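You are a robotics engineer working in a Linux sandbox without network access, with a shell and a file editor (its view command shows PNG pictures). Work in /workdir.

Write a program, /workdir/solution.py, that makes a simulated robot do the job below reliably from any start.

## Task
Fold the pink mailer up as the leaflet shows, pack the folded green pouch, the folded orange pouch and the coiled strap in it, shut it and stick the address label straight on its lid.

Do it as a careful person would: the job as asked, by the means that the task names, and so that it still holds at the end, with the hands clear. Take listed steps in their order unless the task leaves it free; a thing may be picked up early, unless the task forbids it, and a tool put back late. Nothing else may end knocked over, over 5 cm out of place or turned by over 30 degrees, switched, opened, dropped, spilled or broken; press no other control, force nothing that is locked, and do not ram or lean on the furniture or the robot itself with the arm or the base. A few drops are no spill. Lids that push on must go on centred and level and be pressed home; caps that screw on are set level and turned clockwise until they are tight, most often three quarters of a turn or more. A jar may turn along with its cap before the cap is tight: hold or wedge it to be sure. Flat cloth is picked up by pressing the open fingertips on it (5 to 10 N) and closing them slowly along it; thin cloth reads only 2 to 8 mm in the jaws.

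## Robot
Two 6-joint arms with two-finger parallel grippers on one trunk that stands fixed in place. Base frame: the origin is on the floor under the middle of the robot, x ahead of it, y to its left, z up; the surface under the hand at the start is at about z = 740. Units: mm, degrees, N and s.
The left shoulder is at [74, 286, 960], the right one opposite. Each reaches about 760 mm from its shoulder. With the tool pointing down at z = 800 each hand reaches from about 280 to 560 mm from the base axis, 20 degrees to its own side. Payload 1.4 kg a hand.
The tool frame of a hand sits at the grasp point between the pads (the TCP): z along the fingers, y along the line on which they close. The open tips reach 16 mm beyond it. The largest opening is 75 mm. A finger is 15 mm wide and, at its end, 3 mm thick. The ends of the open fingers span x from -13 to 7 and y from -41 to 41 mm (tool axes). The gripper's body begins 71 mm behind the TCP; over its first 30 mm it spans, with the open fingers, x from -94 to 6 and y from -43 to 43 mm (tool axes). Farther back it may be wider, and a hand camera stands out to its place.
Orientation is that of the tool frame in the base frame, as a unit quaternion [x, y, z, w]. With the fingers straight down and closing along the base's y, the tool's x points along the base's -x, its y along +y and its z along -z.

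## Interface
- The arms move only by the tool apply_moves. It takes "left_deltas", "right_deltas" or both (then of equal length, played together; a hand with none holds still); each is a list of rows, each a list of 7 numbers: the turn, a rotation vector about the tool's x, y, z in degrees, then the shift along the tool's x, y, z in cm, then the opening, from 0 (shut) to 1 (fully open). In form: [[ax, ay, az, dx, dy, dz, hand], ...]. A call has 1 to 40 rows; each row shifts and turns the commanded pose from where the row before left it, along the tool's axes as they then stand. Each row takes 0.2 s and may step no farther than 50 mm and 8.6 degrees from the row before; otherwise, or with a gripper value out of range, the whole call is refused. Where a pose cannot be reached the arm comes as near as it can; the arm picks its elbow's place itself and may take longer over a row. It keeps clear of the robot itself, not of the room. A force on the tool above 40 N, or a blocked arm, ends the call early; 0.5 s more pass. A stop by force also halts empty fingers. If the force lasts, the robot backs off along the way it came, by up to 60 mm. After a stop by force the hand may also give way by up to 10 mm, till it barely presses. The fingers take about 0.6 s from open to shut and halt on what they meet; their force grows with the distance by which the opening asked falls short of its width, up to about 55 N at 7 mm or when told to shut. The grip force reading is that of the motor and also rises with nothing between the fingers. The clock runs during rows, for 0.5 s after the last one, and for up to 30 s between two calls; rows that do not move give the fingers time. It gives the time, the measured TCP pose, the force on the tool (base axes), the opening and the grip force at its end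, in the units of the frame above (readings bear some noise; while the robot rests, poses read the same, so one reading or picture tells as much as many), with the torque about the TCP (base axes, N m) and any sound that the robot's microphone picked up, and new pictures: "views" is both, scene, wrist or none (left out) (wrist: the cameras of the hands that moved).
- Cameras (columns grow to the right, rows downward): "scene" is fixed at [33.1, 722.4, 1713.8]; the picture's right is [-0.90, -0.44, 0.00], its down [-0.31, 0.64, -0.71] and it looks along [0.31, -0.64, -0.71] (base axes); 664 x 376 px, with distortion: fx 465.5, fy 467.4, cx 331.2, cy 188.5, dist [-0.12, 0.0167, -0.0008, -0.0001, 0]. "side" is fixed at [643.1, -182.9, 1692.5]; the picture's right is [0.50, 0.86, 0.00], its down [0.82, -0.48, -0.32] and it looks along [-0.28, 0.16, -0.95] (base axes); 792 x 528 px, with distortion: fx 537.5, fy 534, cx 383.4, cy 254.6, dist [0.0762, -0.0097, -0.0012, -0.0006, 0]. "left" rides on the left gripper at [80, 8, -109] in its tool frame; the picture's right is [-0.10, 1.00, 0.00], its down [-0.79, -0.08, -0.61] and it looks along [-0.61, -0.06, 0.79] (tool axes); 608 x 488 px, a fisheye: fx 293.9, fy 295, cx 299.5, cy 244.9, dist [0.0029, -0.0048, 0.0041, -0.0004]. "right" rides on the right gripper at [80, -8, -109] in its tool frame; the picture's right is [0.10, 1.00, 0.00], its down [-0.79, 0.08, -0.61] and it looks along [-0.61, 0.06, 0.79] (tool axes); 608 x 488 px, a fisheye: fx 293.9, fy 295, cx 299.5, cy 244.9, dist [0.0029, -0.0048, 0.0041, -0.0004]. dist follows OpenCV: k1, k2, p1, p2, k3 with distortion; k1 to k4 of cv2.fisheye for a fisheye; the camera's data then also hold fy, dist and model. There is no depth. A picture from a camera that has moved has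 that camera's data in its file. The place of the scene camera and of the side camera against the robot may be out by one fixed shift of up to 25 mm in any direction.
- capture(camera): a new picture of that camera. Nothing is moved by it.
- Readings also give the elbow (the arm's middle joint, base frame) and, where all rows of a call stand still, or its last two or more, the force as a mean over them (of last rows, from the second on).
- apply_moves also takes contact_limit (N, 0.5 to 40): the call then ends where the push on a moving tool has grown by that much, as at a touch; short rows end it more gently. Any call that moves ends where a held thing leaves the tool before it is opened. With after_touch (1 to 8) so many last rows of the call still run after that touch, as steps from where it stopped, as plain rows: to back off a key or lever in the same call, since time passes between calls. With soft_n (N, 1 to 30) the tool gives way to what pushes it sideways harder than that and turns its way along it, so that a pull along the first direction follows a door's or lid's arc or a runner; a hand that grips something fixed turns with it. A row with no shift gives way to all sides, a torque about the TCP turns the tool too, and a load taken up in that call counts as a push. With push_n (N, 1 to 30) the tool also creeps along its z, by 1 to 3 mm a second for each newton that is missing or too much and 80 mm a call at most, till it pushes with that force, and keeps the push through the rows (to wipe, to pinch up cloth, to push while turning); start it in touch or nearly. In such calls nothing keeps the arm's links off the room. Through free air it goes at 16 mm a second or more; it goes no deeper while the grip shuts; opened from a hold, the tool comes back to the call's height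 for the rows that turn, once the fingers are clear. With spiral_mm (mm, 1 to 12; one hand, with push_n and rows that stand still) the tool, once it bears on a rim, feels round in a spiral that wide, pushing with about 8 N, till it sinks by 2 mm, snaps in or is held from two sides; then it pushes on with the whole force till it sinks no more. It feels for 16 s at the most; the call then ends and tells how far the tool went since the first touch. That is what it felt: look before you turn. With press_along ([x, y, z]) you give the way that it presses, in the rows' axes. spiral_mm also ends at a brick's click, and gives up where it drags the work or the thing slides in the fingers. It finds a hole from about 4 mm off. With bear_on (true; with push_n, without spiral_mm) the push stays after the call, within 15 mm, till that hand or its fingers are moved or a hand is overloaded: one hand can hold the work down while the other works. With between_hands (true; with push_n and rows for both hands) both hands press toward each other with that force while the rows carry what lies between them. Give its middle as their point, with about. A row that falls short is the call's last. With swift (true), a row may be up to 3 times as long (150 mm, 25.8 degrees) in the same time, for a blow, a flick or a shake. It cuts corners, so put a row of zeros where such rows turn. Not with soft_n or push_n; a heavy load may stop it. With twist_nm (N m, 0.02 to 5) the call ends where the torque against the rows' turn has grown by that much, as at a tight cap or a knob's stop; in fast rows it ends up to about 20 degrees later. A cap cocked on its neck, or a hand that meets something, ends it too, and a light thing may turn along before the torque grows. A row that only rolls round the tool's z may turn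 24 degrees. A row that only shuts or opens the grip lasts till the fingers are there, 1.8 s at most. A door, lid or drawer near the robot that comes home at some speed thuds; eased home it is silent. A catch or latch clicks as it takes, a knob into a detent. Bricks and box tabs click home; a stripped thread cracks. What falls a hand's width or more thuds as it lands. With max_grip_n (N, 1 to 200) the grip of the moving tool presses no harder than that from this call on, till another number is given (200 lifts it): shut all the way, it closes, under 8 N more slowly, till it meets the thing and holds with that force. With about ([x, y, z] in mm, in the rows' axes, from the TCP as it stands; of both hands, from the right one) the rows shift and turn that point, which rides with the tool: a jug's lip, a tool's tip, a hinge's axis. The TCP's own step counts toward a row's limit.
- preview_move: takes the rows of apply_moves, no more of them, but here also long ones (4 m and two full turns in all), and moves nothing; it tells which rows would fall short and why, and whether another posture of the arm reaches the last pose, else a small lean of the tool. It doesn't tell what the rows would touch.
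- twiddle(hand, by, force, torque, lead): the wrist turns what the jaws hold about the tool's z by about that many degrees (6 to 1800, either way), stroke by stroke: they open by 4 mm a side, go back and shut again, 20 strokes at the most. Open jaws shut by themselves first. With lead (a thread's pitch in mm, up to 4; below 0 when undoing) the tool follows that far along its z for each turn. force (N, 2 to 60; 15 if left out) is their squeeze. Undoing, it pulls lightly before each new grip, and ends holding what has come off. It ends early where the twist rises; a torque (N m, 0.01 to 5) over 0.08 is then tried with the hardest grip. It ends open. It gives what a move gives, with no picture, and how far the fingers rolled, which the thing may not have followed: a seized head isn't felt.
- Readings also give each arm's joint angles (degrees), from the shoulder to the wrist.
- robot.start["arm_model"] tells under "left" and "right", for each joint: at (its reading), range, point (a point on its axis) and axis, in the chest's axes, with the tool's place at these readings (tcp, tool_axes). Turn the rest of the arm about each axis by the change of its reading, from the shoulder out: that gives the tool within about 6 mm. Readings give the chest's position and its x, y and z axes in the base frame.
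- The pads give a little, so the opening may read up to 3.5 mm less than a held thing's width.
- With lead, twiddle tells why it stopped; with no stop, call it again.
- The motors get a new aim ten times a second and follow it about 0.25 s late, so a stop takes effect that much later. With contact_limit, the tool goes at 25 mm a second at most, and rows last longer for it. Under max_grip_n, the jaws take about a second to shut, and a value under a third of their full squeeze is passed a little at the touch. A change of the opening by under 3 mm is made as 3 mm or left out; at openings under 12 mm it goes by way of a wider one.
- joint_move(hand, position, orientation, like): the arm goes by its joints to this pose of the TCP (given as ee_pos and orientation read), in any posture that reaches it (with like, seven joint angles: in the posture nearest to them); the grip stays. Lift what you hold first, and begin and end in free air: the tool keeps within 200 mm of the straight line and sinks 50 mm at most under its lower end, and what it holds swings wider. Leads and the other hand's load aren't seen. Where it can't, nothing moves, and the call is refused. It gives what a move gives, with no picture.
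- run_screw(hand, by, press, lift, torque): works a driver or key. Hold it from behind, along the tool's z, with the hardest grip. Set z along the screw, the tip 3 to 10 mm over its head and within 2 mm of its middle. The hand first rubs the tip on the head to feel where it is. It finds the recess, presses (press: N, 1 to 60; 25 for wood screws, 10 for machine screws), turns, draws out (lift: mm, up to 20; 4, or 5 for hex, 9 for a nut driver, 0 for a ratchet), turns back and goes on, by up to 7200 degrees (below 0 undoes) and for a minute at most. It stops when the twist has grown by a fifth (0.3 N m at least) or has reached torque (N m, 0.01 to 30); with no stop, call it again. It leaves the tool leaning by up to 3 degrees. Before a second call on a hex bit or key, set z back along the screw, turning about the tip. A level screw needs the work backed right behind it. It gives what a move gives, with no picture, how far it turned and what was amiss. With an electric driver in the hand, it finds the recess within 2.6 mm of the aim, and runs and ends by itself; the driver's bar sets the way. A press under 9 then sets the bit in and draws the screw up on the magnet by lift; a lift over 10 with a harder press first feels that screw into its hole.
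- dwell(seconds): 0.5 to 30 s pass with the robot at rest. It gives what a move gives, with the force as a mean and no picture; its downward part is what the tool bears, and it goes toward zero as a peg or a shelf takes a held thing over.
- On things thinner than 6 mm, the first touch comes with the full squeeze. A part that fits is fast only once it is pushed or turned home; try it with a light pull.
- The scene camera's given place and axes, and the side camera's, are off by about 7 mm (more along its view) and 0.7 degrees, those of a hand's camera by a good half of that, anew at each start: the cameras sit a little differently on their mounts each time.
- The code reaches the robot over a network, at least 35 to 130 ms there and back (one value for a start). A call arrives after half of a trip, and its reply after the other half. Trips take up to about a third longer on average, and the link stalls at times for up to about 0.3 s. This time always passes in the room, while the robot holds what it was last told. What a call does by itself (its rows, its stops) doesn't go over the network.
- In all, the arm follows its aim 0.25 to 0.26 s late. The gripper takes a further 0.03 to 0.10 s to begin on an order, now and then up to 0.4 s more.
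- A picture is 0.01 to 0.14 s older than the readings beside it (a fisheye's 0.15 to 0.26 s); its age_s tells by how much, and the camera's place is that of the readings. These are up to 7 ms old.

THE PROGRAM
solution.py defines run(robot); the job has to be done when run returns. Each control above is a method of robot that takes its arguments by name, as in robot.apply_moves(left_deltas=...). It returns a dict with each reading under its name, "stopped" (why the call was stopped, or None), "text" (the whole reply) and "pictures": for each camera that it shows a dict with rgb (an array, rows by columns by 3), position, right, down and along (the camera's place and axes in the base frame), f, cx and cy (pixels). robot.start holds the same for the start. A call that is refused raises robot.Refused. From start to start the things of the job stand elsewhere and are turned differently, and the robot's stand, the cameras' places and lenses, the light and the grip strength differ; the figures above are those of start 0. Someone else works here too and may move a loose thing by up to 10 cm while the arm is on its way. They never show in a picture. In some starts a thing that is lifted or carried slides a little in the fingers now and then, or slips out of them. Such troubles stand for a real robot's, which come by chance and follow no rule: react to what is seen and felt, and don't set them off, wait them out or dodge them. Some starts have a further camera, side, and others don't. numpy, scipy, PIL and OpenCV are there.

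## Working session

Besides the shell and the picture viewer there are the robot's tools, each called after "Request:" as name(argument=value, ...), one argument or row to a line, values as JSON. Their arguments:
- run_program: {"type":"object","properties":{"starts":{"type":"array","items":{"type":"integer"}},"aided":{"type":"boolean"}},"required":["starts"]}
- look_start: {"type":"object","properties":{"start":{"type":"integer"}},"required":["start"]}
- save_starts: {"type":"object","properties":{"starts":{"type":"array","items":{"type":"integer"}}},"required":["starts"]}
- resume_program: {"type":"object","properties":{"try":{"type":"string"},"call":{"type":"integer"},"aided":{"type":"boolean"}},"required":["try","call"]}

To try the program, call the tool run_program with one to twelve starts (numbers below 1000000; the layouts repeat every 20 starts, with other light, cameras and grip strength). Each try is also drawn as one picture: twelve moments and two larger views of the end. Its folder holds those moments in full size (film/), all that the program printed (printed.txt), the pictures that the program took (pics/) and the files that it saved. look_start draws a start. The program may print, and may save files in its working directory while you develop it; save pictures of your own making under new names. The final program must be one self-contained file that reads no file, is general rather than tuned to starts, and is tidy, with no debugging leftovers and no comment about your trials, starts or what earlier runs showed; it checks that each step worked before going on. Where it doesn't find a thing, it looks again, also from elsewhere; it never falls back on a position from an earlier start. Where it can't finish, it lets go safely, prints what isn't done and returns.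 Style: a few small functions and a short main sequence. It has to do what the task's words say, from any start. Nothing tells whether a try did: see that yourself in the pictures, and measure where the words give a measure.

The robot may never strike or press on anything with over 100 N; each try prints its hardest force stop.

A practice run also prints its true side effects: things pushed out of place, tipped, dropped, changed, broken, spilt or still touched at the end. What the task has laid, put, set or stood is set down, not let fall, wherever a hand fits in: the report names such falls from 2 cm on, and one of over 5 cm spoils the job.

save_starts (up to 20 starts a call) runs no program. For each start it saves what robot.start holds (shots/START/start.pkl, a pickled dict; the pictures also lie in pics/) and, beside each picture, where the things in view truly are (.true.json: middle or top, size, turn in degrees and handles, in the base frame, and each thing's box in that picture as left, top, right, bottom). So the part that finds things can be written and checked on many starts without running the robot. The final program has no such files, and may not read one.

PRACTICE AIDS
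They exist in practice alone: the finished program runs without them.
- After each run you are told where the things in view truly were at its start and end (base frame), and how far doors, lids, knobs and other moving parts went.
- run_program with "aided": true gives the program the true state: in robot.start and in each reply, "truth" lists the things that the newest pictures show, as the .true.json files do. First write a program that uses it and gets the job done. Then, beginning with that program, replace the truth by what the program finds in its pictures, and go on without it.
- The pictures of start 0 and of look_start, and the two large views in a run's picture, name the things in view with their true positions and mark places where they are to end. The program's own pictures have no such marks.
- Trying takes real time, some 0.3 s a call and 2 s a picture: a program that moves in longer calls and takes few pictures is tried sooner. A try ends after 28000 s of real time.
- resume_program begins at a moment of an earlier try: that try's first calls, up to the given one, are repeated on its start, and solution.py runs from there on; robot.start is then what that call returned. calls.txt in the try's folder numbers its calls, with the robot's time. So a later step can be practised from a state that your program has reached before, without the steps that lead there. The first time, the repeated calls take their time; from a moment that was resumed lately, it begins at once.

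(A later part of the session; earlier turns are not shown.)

```bash
cd /workdir; cat dev/s2.py
```

```text
from exp import *
def frame(x,y,yaw): return pose(rot(Z,yaw),[x,y,740])
def D(ln,az): return np.array([-np.sin(np.radians(ln))*np.cos(np.radians(az)),np.sin(np.radians(ln))*np.sin(np.radians(az)),-np.cos(np.radians(ln))])
OUT=(1,0,0); NEAR=(0,-1,0)
def hold(b,s,u=45,v=0,F=20,ln=8,fw=20,x=NEAR,z=2.7):
    h=HAND[s]; H=lambda dz,f=0:b.W(s,[u,v,z+dz],L(-ln,fw),x=x,force=(0,0,-f))
    b.path({h:[H(85),H(12)]}); b.path({h:[H(0),H(0,F)]},30); b.tell(h,'hold')
def unhold(b,s,d=85):
    h=HAND[s]; b.path({h:[(b.goal[h],None),b.up(h,d)]})
def curl(b,s,p,d,x,tilt,F=23,grip=6,fw=0):
    h=HAND[s]; d=np.array(d,float)
    def C(z,t,g,f=0): return b.W(s,[*p,z],rot(d,fw)@(-Z*polar(t)[0]+d*polar(t)[1]),x=x,gap=g,pad=-d,force=(0,0,-f),at=np.interp(t,(-3,3),(.35,1)))
    b.path({h:[C(60,-3,75),C(12,-3,75)]}); b.path({h:[C(2.7,-3,75),C(2.7,-3,75,F)]},30)
    T,g,w=C(2.7,-3,69,F); b.path({h:[(T,45,w)]*8},max_grip_n=grip); g=b.last[h+'_finger_gap']
    b.path({h:[(T,45,w) for T,_,w in (C(2.7,t,g,F) for t in np.linspace(-3,tilt,6))]},spin=12); b.tell(h,'tilt')
def uncurl(b,s):
    h=HAND[s]; b.path({h:[(b.goal[h],75,b.load[h])]*3+[(b.goal[h],75),b.up(h,50)]},max_grip_n=200)
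def precurl(b,s):
    curl(b,s,(151,0),X,NEAR,35); b.wait(3); b.look('curl',(HAND[s],)); uncurl(b,s)
    b.path({HAND[s]:[b.W(s,[230,0,110],L(-10),gap=40)]}); b.look('rest',(HAND[s],),True)
def wallpt(k,a,r,off=0):
    v,z=np.array([56.6,1.4])+r*polar(a)+off*polar(a-90); return k*v,z
def wallf(k,a,f,steep=0):
    F=f*polar(a+90+steep); return (0,k*F[0],F[1])
def back_wall(b):
    def P(a,u,r,ln,az,f=0,off=0,steep=0): return b.W(1,[u,*wallpt(1,a,r,off)],D(ln,az),force=wallf(1,a,f,steep))
    b.path({'right':[P(25,170,160,45,30),P(8,125,195,60,30)]})
    curl(b,-1,(110,48),Y,OUT,5,grip=8); b.look('curl',('left',))
    b.path({'right':[P(2,100,198,62,30),P(3,56,198,62,30)]},60); b.tell('right'); uncurl(b,-1); b.look('under',('right',))
    hold(b,-1,50,-35,ln=25,fw=0,x=OUT)
    up=lambda A:[P(a,np.interp(a,(5,25),(55,48)),198-max(0,a-60)/3,62,30-a/3.2,min(a/15,1.2),min(a/10,5)) for a in A]
    b.path({'right':up(np.arange(5,81,5))},100); b.tell('right'); b.look('up',('right',)); b.wait(2)
    b.path({'right':[w[:2] for w in up(np.arange(75,24,-10))]},100); unhold(b,-1); b.look('low',('right',),True)
    hold(b,-1,152,-15,ln=30,fw=0)
    b.path({'right':up(np.arange(30,96,5))+[P(105,10,175,55,0,1.3,5),P(120,10,150,48,0,1.5,5),P(135,10,130,42,0,1.9,5)]},100); b.tell('right'); b.look('over',('right',))
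    b.path({'right':[P(136,10,100,38,0,2.5,4),P(137,10,70,34,0,3.6,3),P(138,10,48,30,0,5.3,3)]},60); b.tell('right'); b.look('slid',('right',))
    b.path({'right':[P(141,10,48,30,0,12,2,12),P(149,10,48,30,0,27,1,12)]},20); b.tell('right'); b.look('press',('right',))
    b.wait(6); b.look('held',('right',))
    b.path({'right':[P(140,10,48,30,0,5,3),P(125,30,50,42,0,2,7),P(105,50,50,52,0,1,8),P(80,70,50,52,0,0,10),P(70,120,50,52,0,0,14),P(70,190,80,45,10,0,14)]},80); b.look('rest',('right','side'),True)
def cage_front(b,G):
    C=lambda s,u,v,z,M,f=(0,0,0): b.W(s,[u,v,z],L(-10,0),x=OUT,M=M,force=f)
    both=lambda *w:{HAND[s]:[C(s,*x) for x in w] for s in(1,-1)}
    M=b.M
    b.path(both((163,-72,80,M),(163,-72,15,M)))
    b.path(both((163,-72,0,M,(0,0,-2)),*[(148,-60,0,blend(M,G,t),(-2,2,-2)) for t in np.linspace(0,1,6)]),50)
    b.path(both((160,-70,2,G),(163,-72,60,G)),80); b.M=G; b.look('moved',follow=True)
def front_curl(b):
    curl(b,1,(55,-46),-Y,OUT,15,F=22,grip=8); b.look('curl',('right',)); b.wait(4); uncurl(b,1); b.look('rest',('right',),True)
def front_wall(b):
    def P(a,r,n=0,f=0,ln=28,depth=0):
        v,z=np.array([56.6,1.4])+r*polar(a)+1.4*polar(a-90); F=f*polar(a+90)-n*polar(a)
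        return b.W(1,[65,-v,z],L(-np.interp(a,(10,90),(5,30)),ln),x=OUT,gap=np.interp(a,(60,100),(45,25)),pad=-Y,depth=depth,force=(0,-F[0],F[1]))
    b.path({'right':[P(60,80,ln=10,depth=9),P(30,78,depth=9),P(8,70,depth=9)]}); hold(b,-1,50,8,F=25,ln=30,fw=16,x=OUT)
    b.path({'right':[P(8,60,depth=9),P(8,60,4,0,depth=9)]},25); b.tell('right'); b.look('pad',('right',))
    for A in((12,20,30),(40,50,60),(70,80,90,100)):
        b.path({'right':[P(a,60,np.interp(a,(20,55),(4,0)),min(3.8,(a-8)/4),depth=9) if a<=60 else P(a,51,0,4.5,ln=30-(a-60)/8) for a in A]},30); b.tell('right'); b.look(f'a{A[-1]}',('right',)); b.need('f',A[-1]-20)
    b.path({'right':[P(a,51,0,f,ln=25) for a,f in((90,2),(70,0),(45,0))]+[P(45,90)]},60); b.look('rest',('right',),True)
def angle(b,h,k):
    p=tf(inv(b.M)@b.real(h),TIP); return np.degrees(np.arctan2(p[2]-1.4,k*p[1]-56.6))+3
def fpush(b,s,a,f=0,r=48,off=2.5,steep=0,u=30):
    return b.W(s,[u,*wallpt(-1,a,r,off)],L(-15,np.interp(a,(45,90,140),(24,33,22))),x=OUT,force=wallf(-1,a,f,steep))
def front_over(b):
    P=lambda *a,**k:fpush(b,1,*a,**k)
    unhold(b,-1); hold(b,-1,150,0,ln=25,fw=15)
    b.path({'right':[P(50,0,85,14),P(45,0,50,10)]})
    b.path({'right':[P(a,np.clip((a-55)/9,0,5.3)) for a in range(55,136,10)]},50); b.look('135',('right',))
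    for f in range(12,31,3):
        a=angle(b,'right',-1); b.path({'right':[P(a+3,f,off=1.5,steep=12)]*8},20); b.look(f'{f} {angle(b,"right",-1):.0f}',('right',))
        if angle(b,'right',-1)>149: break
    b.path({'right':[P(150,10,off=1.5,steep=12)]},20); b.wait(3); b.look('held',('right',))
    b.path({'right':[P(140,5),P(120,2),P(100,0),P(80),P(70),P(70,0,100,10)]},60); b.look('rest',('right','side'),True)
def earway(b,s,k,e,off=5,f=0,hgt=20,r=40,wall=84):
    up=np.r_[0,k*polar(wall)[0],polar(wall)[1]]; inn=np.r_[0,-k*polar(wall)[1],polar(wall)[0]]
    c,n=polar(e); rad=c*X+n*inn; tan=-n*X+c*inn; p=np.array([92.4,k*56.6,1.4])+hgt*up+r*rad-off*tan
    if k>0: return b.W(s,p,D(48,np.interp(e,(-40,0,70,150),(-15,12,42,75))),force=f*tan)
    return b.W(s,p-np.interp(e,(110,150),(5,0))*tan,D(42,np.interp(e,(-30,0,50),(15,5,-12))),x=OUT,force=f*tan)
def ear(b,s,k,e0=-20,peak=150):
    h=HAND[s]; E=lambda *a,**kw:earway(b,s,k,*a,**kw)
    b.path({h:[E(e0,14,hgt=95,r=85),E(e0,16,r=70,hgt=30),E(e0,16)]})
    b.path({h:[E(e,5,min(1.6,(e-e0)/15)) for e in range(e0,peak+1,10)]},70); b.tell(h); b.wait(3); b.look('ear',(h,))
    b.path({h:[E(e) for e in (130,105,85,65)]+[E(55,15,hgt=75,r=60)]},90); b.look('rest',(h,),True)
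def bpush(b,s,a,off=9,u=78,r=42,f=0): return b.W(s,[u,*wallpt(1,a,r,off)],D(52,0),force=wallf(1,a,f))
def restore(b,s):
    h=HAND[s]; P=lambda *a,**k:bpush(b,s,*a,**k)
    away=[P(72,14),P(72,14,130),P(72,14,180,80)]
    b.path({h:away[::-1]}); b.path({h:[P(91,7,f=1)]},40); b.look('up',(h,)); b.path({h:away})
    P=lambda *a,**k:fpush(b,s,*a,u=70,**k)
    away=[P(72,0,45,10),P(72,0,100,10)]
    b.path({h:away[::-1]}); b.path({h:[P(91,1,45,2)]},40); b.look('up',(h,)); b.path({h:away}); b.look('restored',(h,),True)
def raise_(b,s):
    h=HAND[s]; O=np.array([95.7,1.4])
    def C(al,ga,r,ln,f=0,gap=0,az=30):
        u,z=O+61.1*polar(al)+6.8*polar((al+ga)/2)+r*polar(ga)+3*polar(ga-90); fu,fz=f*polar(ga+90)
        return b.W(s,[u,-5,z],D(ln,az),force=(fu,0,fz),gap=gap)
    S=lambda u,z,ln=57:b.W(s,[u,-5,z],D(ln,15))
    b.path({h:[S(250,70,45),S(245,12)]}); b.path({h:[S(240,3),S(205,3)]},40)
    b.path({h:[C(al,al+25,38,57,1.2,az=15+al/6) for al in range(0,51,10)]+[C(al,al+28,40,55,2) for al in range(60,91,10)]},60); b.tell(h); b.look('up',(h,))
def straddle(b,s,ga,r,ln,fw=22,f=0,slack=1,v=-5):
    P=np.array([95.7,62.5])+6.8*polar((90+ga)/2)+r*polar(ga)+1.4*polar(ga-90)
    gap=min(75,(97+slack-P[0])/np.cos(np.radians(ln))); fu,fz=f*polar(ga+90)
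    z=rot(Y,ln)@rot(X,fw)@-Z
    return b.W(s,[P[0],v,P[1]],z,x=rot(Y,ln)@-Y,gap=gap,pad=-X,force=(fu,0,fz))
def palm(b,s,z,f,gap,fw=48,v=34):
    T,g,w=b.W(s,[92.3,v,z],L(0,fw),gap=gap); F=-f*Z
    return T,g,np.r_[F,np.cross(T[:3,:3]@[6,0,-71]/1000,F)]
def roll(b,s):
    h=HAND[s]; S=lambda *a,**k:straddle(b,s,*a,**k); P=lambda *a,**k:palm(b,s,*a,**k)
    raise_(b,s)
    b.path({h:[S(120,40,55,22,2,v=-5),S(140,40,50,28,2.5,v=8),S(160,40,42,36,2.5,v=20),S(180,38,33,42,2.5,v=28)]},40,25); b.tell(h); b.look('180',(h,))
    for A in(((200,40,25,45),(220,42,15,48)),((240,42,7,48),),((256,44,2,48),)):
        b.path({h:[S(*a,f=2.5 if a[0]<230 else 1.5,v=34) for a in A]},30,20); b.tell(h); b.look(str(A[-1][0]),(h,))
    b.path({h:[P(16,0,14)]},20); b.tell(h); b.look('14',(h,))
    b.path({h:[P(12,5,14)]},15); b.tell(h); b.look('dn',(h,))
    b.path({h:[P(10,20,14)]},15); b.tell(h); b.look('press',(h,))
    b.path({h:[P(10,20,0)]*5}); b.tell(h); b.look('pinch',(h,))
    b.path({h:[P(10,0,14),P(14,0,30)]}); b.look('open',(h,'side'))

def ready(b,*S): b.path({HAND[s]:[b.W(s,[200,-50,120],D(25,50))] for s in S})
def hold(b,s,u=45,v=-5,F=20,ln=8,fw=28,x=NEAR,z=2.7):
    h=HAND[s]; H=lambda dz,f=0:b.W(s,[u,v,z+dz],L(-ln,fw),x=x,force=(0,0,-f))
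    b.path({h:[H(85),H(12)]}); b.path({h:[H(0),H(0,F)]},30); b.tell(h,'hold')
def curl(b,s,p,d,x,tilt,F=23,grip=6,fw=0,span=71):
    h=HAND[s]; d=np.array(d,float)
    for t0,at in((-3.5,.25),(-4.5,.1),(-6,0)):
        def C(z,t,g,f=0): return b.W(s,[*p,z],rot(d,fw)@(-Z*polar(t)[0]+d*polar(t)[1]),x=x,gap=g,pad=-d,force=(0,0,-f),at=np.interp(t,(t0,t0+6),(at,1)))
        b.path({h:[C(60,t0,75),C(12,t0,75)]},max_grip_n=200); b.path({h:[C(2.7,t0,75),C(2.7,t0,75,F)]},30)
        T,g,w=C(2.7,t0,span-2,F); b.path({h:[(T,span-11,w)]*8},max_grip_n=grip); g=b.last[h+'_finger_gap']; b.tell(h,'shut')
        if g>span-9: break
        b.path({h:[(T,g),b.up(h,20)]})
    b.path({h:[(T,span-16,w) for T,_,w in (C(2.7,t,g,F) for t in np.linspace(t0,tilt,6))]},spin=12); b.tell(h,'tilt')
def press_wall(b,P,key,goal=149):
    a=138; h='right'
    for f in range(12,36,2):
        b.path({h:[P(a+2,f)]*8},20); b.tell(h); b.look(f'{f}',(h,),only=('bwall','fwall','Rbear','Rfear')); a=b.now.get(key,a+5)
        if a>=goal: break
    b.path({h:[P(a,9)]},40); b.wait(3); b.look('held',(h,))
def back_up(b):
    def P(a,u,r,ln,az,f=0,off=0,steep=0): return b.W(1,[u,*wallpt(1,a,r,off)],D(ln,az),force=wallf(1,a,f,steep))
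    b.path({'right':[P(25,170,160,45,30),P(8,125,195,60,30)]})
    curl(b,-1,(110,48),Y,OUT,5,grip=8,span=66); b.look('curl',('left',))
    b.path({'right':[P(2,100,198,62,30),P(3,56,198,62,30)]},60); b.tell('right'); uncurl(b,-1); b.look('under',('right',))
    hold(b,-1,50,-35,ln=25,fw=0,x=OUT)
    up=lambda A:[P(a,np.interp(a,(5,25),(55,48)),198-max(0,a-60)/3,62,30-a/3.2,min(a/15,1.2),min(a/10,5)) for a in A]
    b.path({'right':up(np.arange(5,81,5))},100); b.tell('right'); b.look('up',('right',)); b.wait(2)
    b.path({'right':[w[:2] for w in up(np.arange(75,24,-10))]},100); unhold(b,-1); b.look('low',('right',),True)
    hold(b,-1,152,-15,ln=30,fw=0)
    b.path({'right':up(np.arange(30,96,5))+[P(105,10,175,55,0,1.3,5),P(120,10,150,48,0,1.5,5),P(135,10,130,42,0,1.9,5)]},100); b.tell('right'); b.look('over',('right',))
    b.path({'right':[P(136,10,100,38,0,2.5,4),P(137,10,70,34,0,3.6,3),P(138,10,48,30,0,5.3,3)]},60); b.tell('right'); b.look('slid',('right',))
    press_wall(b,lambda a,f:P(a,10,48,30,0,f,2,12),'b')
    b.path({'right':[P(140,10,48,30,0,5,3),P(125,30,50,42,0,2,7),P(105,50,50,52,0,1,8),P(80,70,50,52,0,0,10),P(70,120,50,52,0,0,22),P(70,190,80,45,10,0,22)]},80); b.look('rest',('right','side'),True)
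def shove(b,G):
    both=lambda *w:{HAND[s]:[b.W(s,[78,v,z],L(-24,34),x=OUT,M=M) for v,z,M in w] for s in(1,-1)}
    b.path(both((20,90,b.M),(30,16,b.M))); b.path(both(*[(53,16,blend(b.M,G,t)) for t in np.linspace(0,1,4)]),50); b.M=G
    b.path(both((25,20,G),(10,90,G))); b.look('shoved',('right',),True)
def front_curl(b):
    b.path({'right':[b.W(1,[100,-70,90],L(0,5),x=OUT,gap=75)]})
    curl(b,1,(55,-46),-Y,OUT,15,F=22,grip=8); b.look('curl',('right',)); b.wait(3); uncurl(b,1); b.look('rest',('right',),True)
def front_over(b):
    P=lambda *a,**k:fpush(b,1,*a,**k)
    unhold(b,-1); b.path({'left':[b.W(-1,[130,-20,100],L(-25,20),x=OUT)]}); hold(b,-1,150,0,ln=25,fw=20,x=OUT)
    b.path({'right':[P(50,0,85,14),P(45,0,50,10)]})
    b.path({'right':[P(a,np.clip((a-55)/9,0,5.3)) for a in range(55,136,10)]},50); b.look('135',('right',)); b.need('f',120)
    press_wall(b,lambda a,f:P(a,f,off=1.5,steep=12),'f')
    b.path({'right':[P(140,5),P(120,2),P(100,0),P(80),P(70),P(70,0,100,10)]},60); b.look('rest',('right','side'),True)
def earway(b,s,k,e,off=5,f=0,hgt=20,r=None,wall=84):
    up=np.r_[0,k*polar(wall)[0],polar(wall)[1]]; inn=np.r_[0,-k*polar(wall)[1],polar(wall)[0]]
    r=r or np.interp(e,(-40,10),(52,38))
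    c,n=polar(e); rad=c*X+n*inn; tan=-n*X+c*inn; p=np.array([92.4,k*56.6,1.4])+hgt*up+r*rad-off*tan
    if k>0: return b.W(s,p,D(48,np.interp(e,(-30,0,70,150),(10,15,45,80))),force=f*tan)
    return b.W(s,p-np.interp(e,(110,150),(5,0))*tan,D(42,np.interp(e,(-30,0,50),(15,5,-2))),x=OUT,force=f*tan)
def uncurl(b,s):
    h=HAND[s]; b.path({h:[(b.goal[h],75,b.load[h]*.8),(b.goal[h],75),b.up(h,50)]},max_grip_n=200)
def front_over(b):
    P=lambda *a,**k:fpush(b,1,*a,u=35,**k)
    unhold(b,-1,30); hold(b,-1,30,30,F=25,ln=28,fw=20,x=OUT)
    b.path({'right':[P(50,0,85,14),P(45,0,50,10)]})
    b.path({'right':[P(a,np.clip((a-55)/9,0,5.3)) for a in range(55,136,10)]},50); b.look('135',('right',)); b.need('f',110)
    press_wall(b,lambda a,f:P(a,f,off=1.5,steep=12),'f')
    b.path({'right':[P(140,5),P(120,2),P(100,0),P(80),P(70),P(70,0,100,10)]},60); b.look('rest',('right','side'),True)
def fpush(b,s,a,f=0,r=48,off=2.5,steep=0,u=45,ln=32):
    return b.W(s,[u,*wallpt(-1,a,r,off)],L(-np.interp(a,(45,90),(20,ln)),np.interp(a,(45,90,140),(24,36,26))),x=OUT,force=wallf(-1,a,f,steep))
def front_over(b):
    P=lambda *a,**k:fpush(b,1,*a,**k)
    unhold(b,-1,30); hold(b,-1,45,30,F=19,ln=34,fw=20,x=OUT)
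    b.path({'right':[P(50,0,85,14),P(45,0,50,10)]})
    b.path({'right':[P(a,np.clip((a-55)/9,0,5.3)) for a in range(55,136,10)]},50); b.look('135',('right',)); b.need('f',120)
    press_wall(b,lambda a,f:P(a,f,off=1.5,steep=12),'f')
    b.path({'right':[P(140,5),P(120,2),P(100,0),P(80),P(70),P(70,0,100,10)]},60); b.look('rest',('right','side'),True)
def safe(f):
    def run(robot):
        try: f(robot)
        except Halt: pass
    return run
def lean_on(b,h,ways,speed=50,k=1.2,spin=35):
    """the other hand, which holds the box down, takes up the sideways part of the push"""
    o='left' if h=='right' else 'right'; T=b.goal[o]; down=b.load[o][2]
    def counter(w):
        F=np.r_[-k*w[2][:2],down] if len(w)>2 else np.r_[0,0,down]; F[:2]*=min(1,6/(np.linalg.norm(F[:2])+1e-6))
        return T,None,np.r_[F,np.cross(T[:3,:3]@TIP/1000,F)]
    b.path({h:ways,o:[counter(w) for w in ways]},speed,spin)
def front_over(b):
    P=lambda *a,**k:fpush(b,1,*a,**k)
    unhold(b,-1,30); hold(b,-1,40,30,F=17,ln=34,fw=20,x=OUT)
    b.path({'right':[P(50,0,85,14),P(45,0,52,10)]})
    lean_on(b,'right',[P(a,np.clip((a-55)/11,0,5),r=52,steep=np.interp(a,(70,100),(0,15))) for a in range(55,136,10)]); b.look('135',('right',),True); b.need('f',110)
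    press_wall(b,lambda a,f:P(a,f,off=1.5,steep=15),'f')
    b.path({'right':[P(140,5),P(120,2),P(100,0),P(80),P(70),P(70,0,100,10)]},60); b.look('rest',('right','side'),True)
def press_wall(b,P,key,goal=149):
    h='right'; a=min(138,b.now.get(key,138)+8)
    for f in range(8,36,2):
        if a>130 and f<12: continue
        lean_on(b,h,[P(a+2,f)]*8,20,1 if a<130 else 0); b.tell(h); b.look(f'{f}',(h,),True,only=('bwall','fwall','Rbear','Rfear')); a=b.now.get(key,a+5)
        if a>=goal: break
    lean_on(b,h,[P(a,9)],40,0); b.wait(3); b.look('held',(h,))
def bpush(b,s,a,off=8,u=120,r=125,f=0): return b.W(s,[u,*wallpt(1,a,r,off)],D(58,0),force=wallf(1,a,f))
def restore(b,s,to=94):
    h=HAND[s]; P=lambda *a,**k:bpush(b,s,*a,**k)
    away=[P(68,12),P(68,12,175),bpush(b,s,100,0,190,110)]
    b.path({h:away[::-1]}); b.path({h:[P(80),P(to,f=.5)]},60); b.look('up',(h,)); b.path({h:[P(80)]+away})
    P=lambda *a,**k:fpush(b,s,*a,u=70,ln=20,**k)
    away=[P(72,0,45,10),P(72,0,100,10)]
    b.path({h:away[::-1]}); b.path({h:[P(to-2,1,45,2)]},40); b.look('up',(h,)); b.path({h:away}); b.look('restored',(h,),True)
def seat(b,s,v=0,F=20,u=91):
    h=HAND[s]; H=lambda z,f=0:b.W(s,[u,v,z],L(-5,20),x=NEAR,gap=0,force=(0,0,-f))
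    b.path({h:[H(120),H(75)]}); b.path({h:[H(64),H(64,5)]},20); b.tell(h); b.look('5',(h,)); b.path({h:[H(63.5,F)]},20); b.tell(h); b.wait(2); b.look('seat',(h,))
    b.path({h:[H(64),H(110)]}); b.look('rest',(h,),True)
def raise_(b,s,v=22):
    h=HAND[s]; O=np.array([95.7,1.4])
    def C(al,ga,r,ln,f=0,gap=0,az=30):
        u,z=O+61.1*polar(al)+6.8*polar((al+ga)/2)+r*polar(ga)+3*polar(ga-90); fu,fz=f*polar(ga+90)
        return b.W(s,[u,v,z],D(ln,az),force=(fu,0,fz),gap=gap)
    S=lambda u,z,ln=55:b.W(s,[u,v,z],D(ln,15))
    b.path({h:[S(250,70,45),S(245,12)]}); b.path({h:[S(240,3),S(205,3)]},40)
    b.path({h:[C(al,al+25,38,56,1.2,az=15+al/3) for al in range(0,51,10)]+[C(al,al+28,40,56,2,az=15+al/3.5) for al in range(60,91,10)]},60); b.tell(h); b.look('up',(h,))
def roll(b,s,v=28):
    h=HAND[s]; S=lambda *a,**k:straddle(b,s,*a,v=v,**k); P=lambda *a,**k:palm(b,s,*a,v=v+2,**k)
    raise_(b,s,v)
    lean_on(b,h,[S(120,40,50,34,2),S(140,40,48,37,2.5),S(160,40,42,40,2.5),S(180,38,33,43,2.5)],40,1,25); b.tell(h); b.look('180',(h,))
    lean_on(b,h,[S(*a,f=2.5 if a[0]<230 else 1.5) for a in((200,40,25,45),(220,42,15,48),(240,42,7,48))],30,0,20); b.tell(h); b.look('240',(h,))
    b.path({h:[S(256,44,2,48),P(20,0,13)]},20); b.tell(h); b.look('13',(h,))
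    b.path({h:[P(16,0,0)]*5},max_grip_n=15); b.tell(h); b.look('pinch',(h,))
    b.path({h:[P(12,5,0),P(10,20,0)]},15); b.tell(h); b.look('press',(h,))
    b.path({h:[P(10,0,14),P(14,0,30)]},max_grip_n=200); b.look('open',(h,)); b.path({h:[b.back(h,70)]})
def jaws(b,s,z,gap,f=0,v=30,fw=47,ln=0):
    T,g,w=b.W(s,[97.5-max(gap,9)/2,v,z],L(-ln,fw),gap=gap); F=-f*Z
    return T,g,np.r_[F,np.cross(T[:3,:3]@[6,0,-71]/1000,F)]
def roll_in(b,s,v=28):
    h=HAND[s]; S=lambda *a,**k:straddle(b,s,*a,v=v,**k); P=lambda *a,**k:jaws(b,s,*a,**k)
    lean_on(b,h,[S(*a,f=2.5) for a in((200,41,24,45),(220,45,12,47),(236,48,3,47))]+[P(17,36,1)],30,0,20); b.tell(h); b.look('240',(h,))
    b.path({h:[P(17,26),P(19,18),P(20,10),P(20,0)]+[P(20,0)]*3},20); b.tell(h); b.look('pinch',(h,))
    if b.last[h+'_finger_gap']>11: raise Halt
    b.path({h:[P(19,11),P(15,11,3),P(11,11,20)]},15); b.tell(h); b.look('press',(h,))
    b.path({h:[P(12,14),P(16,30)]}); b.look('open',(h,)); b.path({h:[b.back(h,70)]})
def ease(b,s,F):
    h=HAND[s]; T=b.goal[h]; F=-F*Z; b.path({h:[(T,None,np.r_[F,np.cross(T[:3,:3]@TIP/1000,F)])]})
def roll_in(b,s,v=28):
    h=HAND[s]; S=lambda *a,**k:straddle(b,s,*a,v=v,**k); P=lambda *a,**k:jaws(b,s,*a,**k)
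    lean_on(b,h,[S(*a,f=2.5) for a in((200,41,24,45),(220,45,12,47),(236,48,3,47))]+[P(17,36,1)],30,0,20); b.tell(h); b.look('240',(h,)); ease(b,-s,8)
    b.path({h:[P(17,g) for g in(32,28,24,20,17,14,10)]+[P(18,0)]*3},20); b.tell(h); b.look('pinch',(h,))
    if b.last[h+'_finger_gap']>11: raise Halt
    b.path({h:[P(17,11),P(15,11,3),P(11,11,20)]},15); b.tell(h); b.look('press',(h,))
    b.path({h:[P(12,14),P(16,30)]}); b.look('open',(h,)); b.path({h:[b.back(h,70)]})
def grab(b,s,F=12,v=-25,fw=43):
    h=HAND[s]; G=lambda z,g,f=0:b.W(s,[92.3,v,z],L(0,fw),gap=g,force=(0,0,-f))
    b.path({h:[G(95,36),G(45,36)]}); b.path({h:[G(45,0)]*4+[G(45,0,F)]},max_grip_n=200); b.tell(h,'grab')
def ungrab(b,s):
    h=HAND[s]; b.path({h:[(b.goal[h],None),(b.goal[h],36),b.back(h,45)]})
def lidframe(lid): return turn_about([0,56.6,62.1],X,lid)
def wingway(b,s,e,off=5,f=0,hgt=54,r=38,lid=None):
    c,n=polar(e); rad=np.array([c,-n,0]); tan=np.array([-n,-c,0]); F=lidframe(c*f*4 if lid is None else lid)
    p=tf(F,np.array([85,56.6,62.1+hgt])+r*rad-off*tan)
    return b.W(s,p,D(np.interp(e,(0,150),(52,56)),np.interp(e,(-20,0,70,160),(0,8,45,85))),force=f*tan)
def wing(b,s,peak=160):
    h=HAND[s]; E=lambda *a,**kw:wingway(b,s,*a,**kw)
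    b.path({h:[E(90,90,r=60),E(0,16,r=95),E(0,16)]})
    for A in(range(0,81,10),range(90,peak+1,10)): lean_on(b,h,[E(e,5,min(2.8,e/8)) for e in A],70,1); b.tell(h); b.look('wing',(h,))
    b.wait(3); b.look('held',(h,))
    lean_on(b,h,[E(e) for e in (135,110,85,65)]+[E(60,30,r=80)],90); b.look('rest',(h,),True)
def tuckway(b,t,lid=0,al=20,u=30,r=32,gap=0,m=0,back=0):
    F=lidframe(lid)@turn_about([0,56.6,171.9],X,t); R=F[:3,:3]
    T,g,w=b.W(1,tf(F,[u,56.6,171.9+r+back]),R@L(-al),x=R@X,gap=gap,force=(0,m/.11,0))
    w[3:]+=b.M[:3,0]*m+np.cross((tf(b.M@F,[u,56.6,171.9])-tf(T,TIP))/1000,w[:3])
    return T,g,w
def tuck(b,lid0=0):
    h='right'; K=lambda *a,**k:tuckway(b,*a,al=20,u=58,**k)
    b.path({h:[K(45,lid0-15,gap=60,back=75),K(25,lid0-3,gap=60,back=45),K(20,lid0,gap=60)]}); b.look('over',(h,))
    b.path({h:[K(20,lid0)]*5},max_grip_n=15); b.tell(h)
    for A in(((40,-3),(65,-8)),((88,-16),(108,-26))): lean_on(b,h,[K(t,l,m=.19) for t,l in A],100,1,30); b.tell(h); b.look('tuck',(h,))
    b.wait(3); lean_on(b,h,[K(85,-10,m=.08),K(65,-3),K(65,-3,gap=40),K(65,-3,gap=40,back=45)],100,1,30); b.look('rest',(h,),True)
def grab(b,s,F=12):
    h=HAND[s]; G=lambda z,g,f=0:b.W(s,[56,-56.6,z],L(-40,0),x=OUT,gap=g,force=(0,0,-f))
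    b.path({h:[G(95,30),G(42,30)]}); b.path({h:[G(42,0)]*4+[G(42,0,F)]},max_grip_n=200); b.tell(h,'grab')
def ell(a): return polar(a+90)
def corner(lid): return np.array([56.6,62.1])+109.8*ell(lid)
def wedge(b,lid,t,dA,dB,F=3,u=10,al=18,off=2.5):
    C=corner(lid); A=C-dA*ell(lid)+off*polar(lid); B=C+dB*ell(lid+t)+off*polar(lid+t); d=A-B; fw=np.degrees(np.arctan2(d[1],d[0]))
    R=rot(X,fw); return b.W(1,[u,*(A+B)/2],R@L(-al),x=R@X,gap=np.linalg.norm(d),force=(0,0,-F))
def nose(b,lid,t,F,fw,off=2.5,r=15,u=10,al=18,gap=26,tilt=0):
    B=corner(lid)+r*ell(lid+t)+off*polar(lid+t); R=rot(X,fw)
    return b.W(1,[u,*B],R@L(-al),x=R@X,gap=gap,pad=-Y,force=(0,-F*np.sin(np.radians(tilt)),-F*np.cos(np.radians(tilt))))
def shut(b,lid=-4,t=58):
    h='right'; N=lambda *a,**k:nose(b,*a,**k); G=lambda *a,**k:wedge(b,*a,**k)
    b.path({h:[N(lid,t,0,25,50,r=30),N(lid,t,0,22,12)]})
    b.path({h:[N(lid,t,0,22),N(lid+3,t+3,4,21,tilt=10),N(10,t+6,5,18,tilt=8),N(20,t+8,4.5,14,tilt=3)]},30); b.tell(h); b.look('20',(h,),True)
    b.path({h:[N(30,t+8,3.5,9),N(40,t+8,2.8,4),N(50,t+8,2.4,0)]},40); b.tell(h); b.look('50',(h,),True)
    b.path({h:[G(55,70,17,17,2.4),G(56,80,26,26,2.4),G(56,92,34,34,2.4)]},30); b.tell(h); b.look('92',(h,),True)
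    b.path({h:[G(56,105,35,35,2.4),G(57,118,35,33,2.4)]},30); b.tell(h); b.look('118',(h,),True)
    b.path({h:[G(64,118,35,31,2.4),G(70,114,35,28,2.4)]},30); b.tell(h); b.look('in',(h,),True)
def lower(b,lid=-4,t=58):
    h='right'; N=lambda *a,**k:nose(b,*a,**k,gap=0)
    b.path({h:[N(lid,t,0,25,50,r=30),N(lid,t,0,22,12)]})
    b.path({h:[N(lid,t,0,22),N(lid+3,t+3,4,21,tilt=10),N(10,t+8,5,18,tilt=8),N(20,t+14,4.5,14,tilt=3),N(30,t+12,3.5,10),N(40,t+9,2.8,8),N(50,t+7,2.4,8,r=13),N(65,t+5,2.2,8,r=11,tilt=-5),N(78,t+3,2.2,8,r=9,tilt=-8)],},40); b.tell(h); b.wait(2); b.look('down',(h,),True)
    b.path({h:[N(l,t,0,10) for l in(65,50,40)]+[N(40,t,0,15,35,r=30)]},60); b.look('rest',(h,),True)
def tuck_in(b,lid=46,t=58):
    h='right'; N=lambda l,t,f,off=2.5,r=36:nose(b,l,t,f,np.interp(l+t,(100,180),(20,55)),off,r,u=10,al=20,gap=0,tilt=90-l-t)
    S=lambda z,f=0:b.W(-1,[-10,81,z],L(-25,0),x=OUT,force=(0,0,-f))
    b.path({'left':[b.W(-1,[90,70,130],L(-25,10),x=OUT),S(70),S(10)]}); b.path({'left':[S(0),S(0,12)]},30); b.tell('left')
    b.path({h:[N(lid,t,0,14)]})
    b.path({h:[N(lid,t,0)]+[N(lid+(a-t)/9,a,(a-t)*.08) for a in range(70,101,10)]},40); b.tell(h); b.look('100',(h,),True)
    b.path({h:[N(53,114,4.3),N(58,114,4.3)]},30); b.tell(h); b.look('114',(h,),True)
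    b.path({h:[N(64,112,4.2,r=34),N(69,110,4,r=32)]},30); b.tell(h); b.look('in',(h,),True)
    b.path({h:[N(69,102,0,r=32),N(69,100,0,20,r=25)]},30); b.look('free',(h,),True)
def lidtop(b,lid,f,off=1.5,d=95,u=10):
    return b.W(1,[u,*(np.array([56.6,62.1])+d*ell(lid)+off*polar(lid))],L(-20,8),x=OUT,force=(0,0,-f))
def home(b):
    h='right'; P=lambda *a,**k:lidtop(b,*a,**k)
    b.path({h:[b.up(h,45),P(68,0,25),P(68,0)]}); b.path({h:[P(75,2),P(90,4)]},30); b.tell(h); b.look('4N',(h,))
    b.path({h:[P(90,14)]},30); b.tell(h); b.wait(3); b.look('14N',(h,))
    b.path({h:[P(90,0),P(90,0,60)]}); unhold(b,-1); b.look('rest',(h,),True); b.wait(6); b.look('later',(h,),True)
def tuck_over(b,t0=58,peak=155):
    h='right'; N=lambda l,t,f,off=3.5,r=40:nose(b,l,t,f,np.interp(l+t,(60,150),(25,62)),off,r,u=35,al=22,gap=0,tilt=90-l-t)
    b.path({h:[N(-4,t0,0,30,50),N(-4,t0,0,12)]})
    lean_on(b,h,[N(np.interp(a,(58,80,100,150),(-4,5,3,-13)),a,min(4.6,(a-t0)*.09)) for a in np.linspace(t0,peak,11)],50,1); b.tell(h); b.wait(3); b.look('peak',(h,))
    lean_on(b,h,[N(-6,130,1),N(-4,105,0),N(-4,85,0),N(-4,80,0,20)],70); b.look('rest',(h,),True)
def shut(b,lid=-4,t=90):
    h='right'; N=lambda *a,**k:nose(b,*a,gap=30,r=12,**k); G=lambda *a,**k:wedge(b,*a,**k)
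    b.path({h:[N(lid,t,0,22,15)]})
    b.path({h:[N(lid,t,0,22),N(lid+3,t+4,5,21,tilt=14),N(10,t+10,5,17,tilt=10),N(20,t+8,4.3,11,tilt=3)]},30); b.tell(h); b.look('20',(h,),True)
    b.path({h:[N(30,t+5,3.2,5),G(42,t+3,20,20,2.4),G(50,t+3,20,20,2)]},40); b.tell(h); b.look('50',(h,),True)
    b.path({h:[G(50,t,34,34,1,off=4),G(50,t,36,36,1.5)]},30); b.tell(h); b.look('deep',(h,),True)
    b.path({h:[G(52,105,36,36,1.8),G(54,118,36,36,1.8)]},30); b.tell(h); b.look('118',(h,),True)
    b.path({h:[G(62,118,35,33,2.2),G(69,114,35,29,2.2)]},30); b.tell(h); b.look('in',(h,),True)
def home(b):
    h='right'; P=lambda *a,**k:lidtop(b,*a,**k)
    T,g,w=wedge(b,69,100,35,29,2.2); C=corner(69)-35*ell(69)
    A=lambda l,f,fw,off=2.5,g=60:b.W(1,[10,*(corner(l)-33*ell(l)+off*polar(l))],rot(X,fw)@L(-18),x=OUT,gap=g,pad=Y,force=(0,0,-f))
    b.path({h:[A(69,2.5,25),A(72,2.7,5),A(76,2.7,-5,g=30),A(80,3,0,g=0),A(90,4,5,g=0)]},30); b.tell(h); b.look('4N',(h,))
    b.path({h:[A(90,14,5,g=0)]},30); b.tell(h); b.wait(3); b.look('14N',(h,))
    b.path({h:[A(90,0,5,g=0),A(90,0,5,60,0)]}); b.look('rest',(h,),True); b.wait(6); b.look('later',(h,),True)
```

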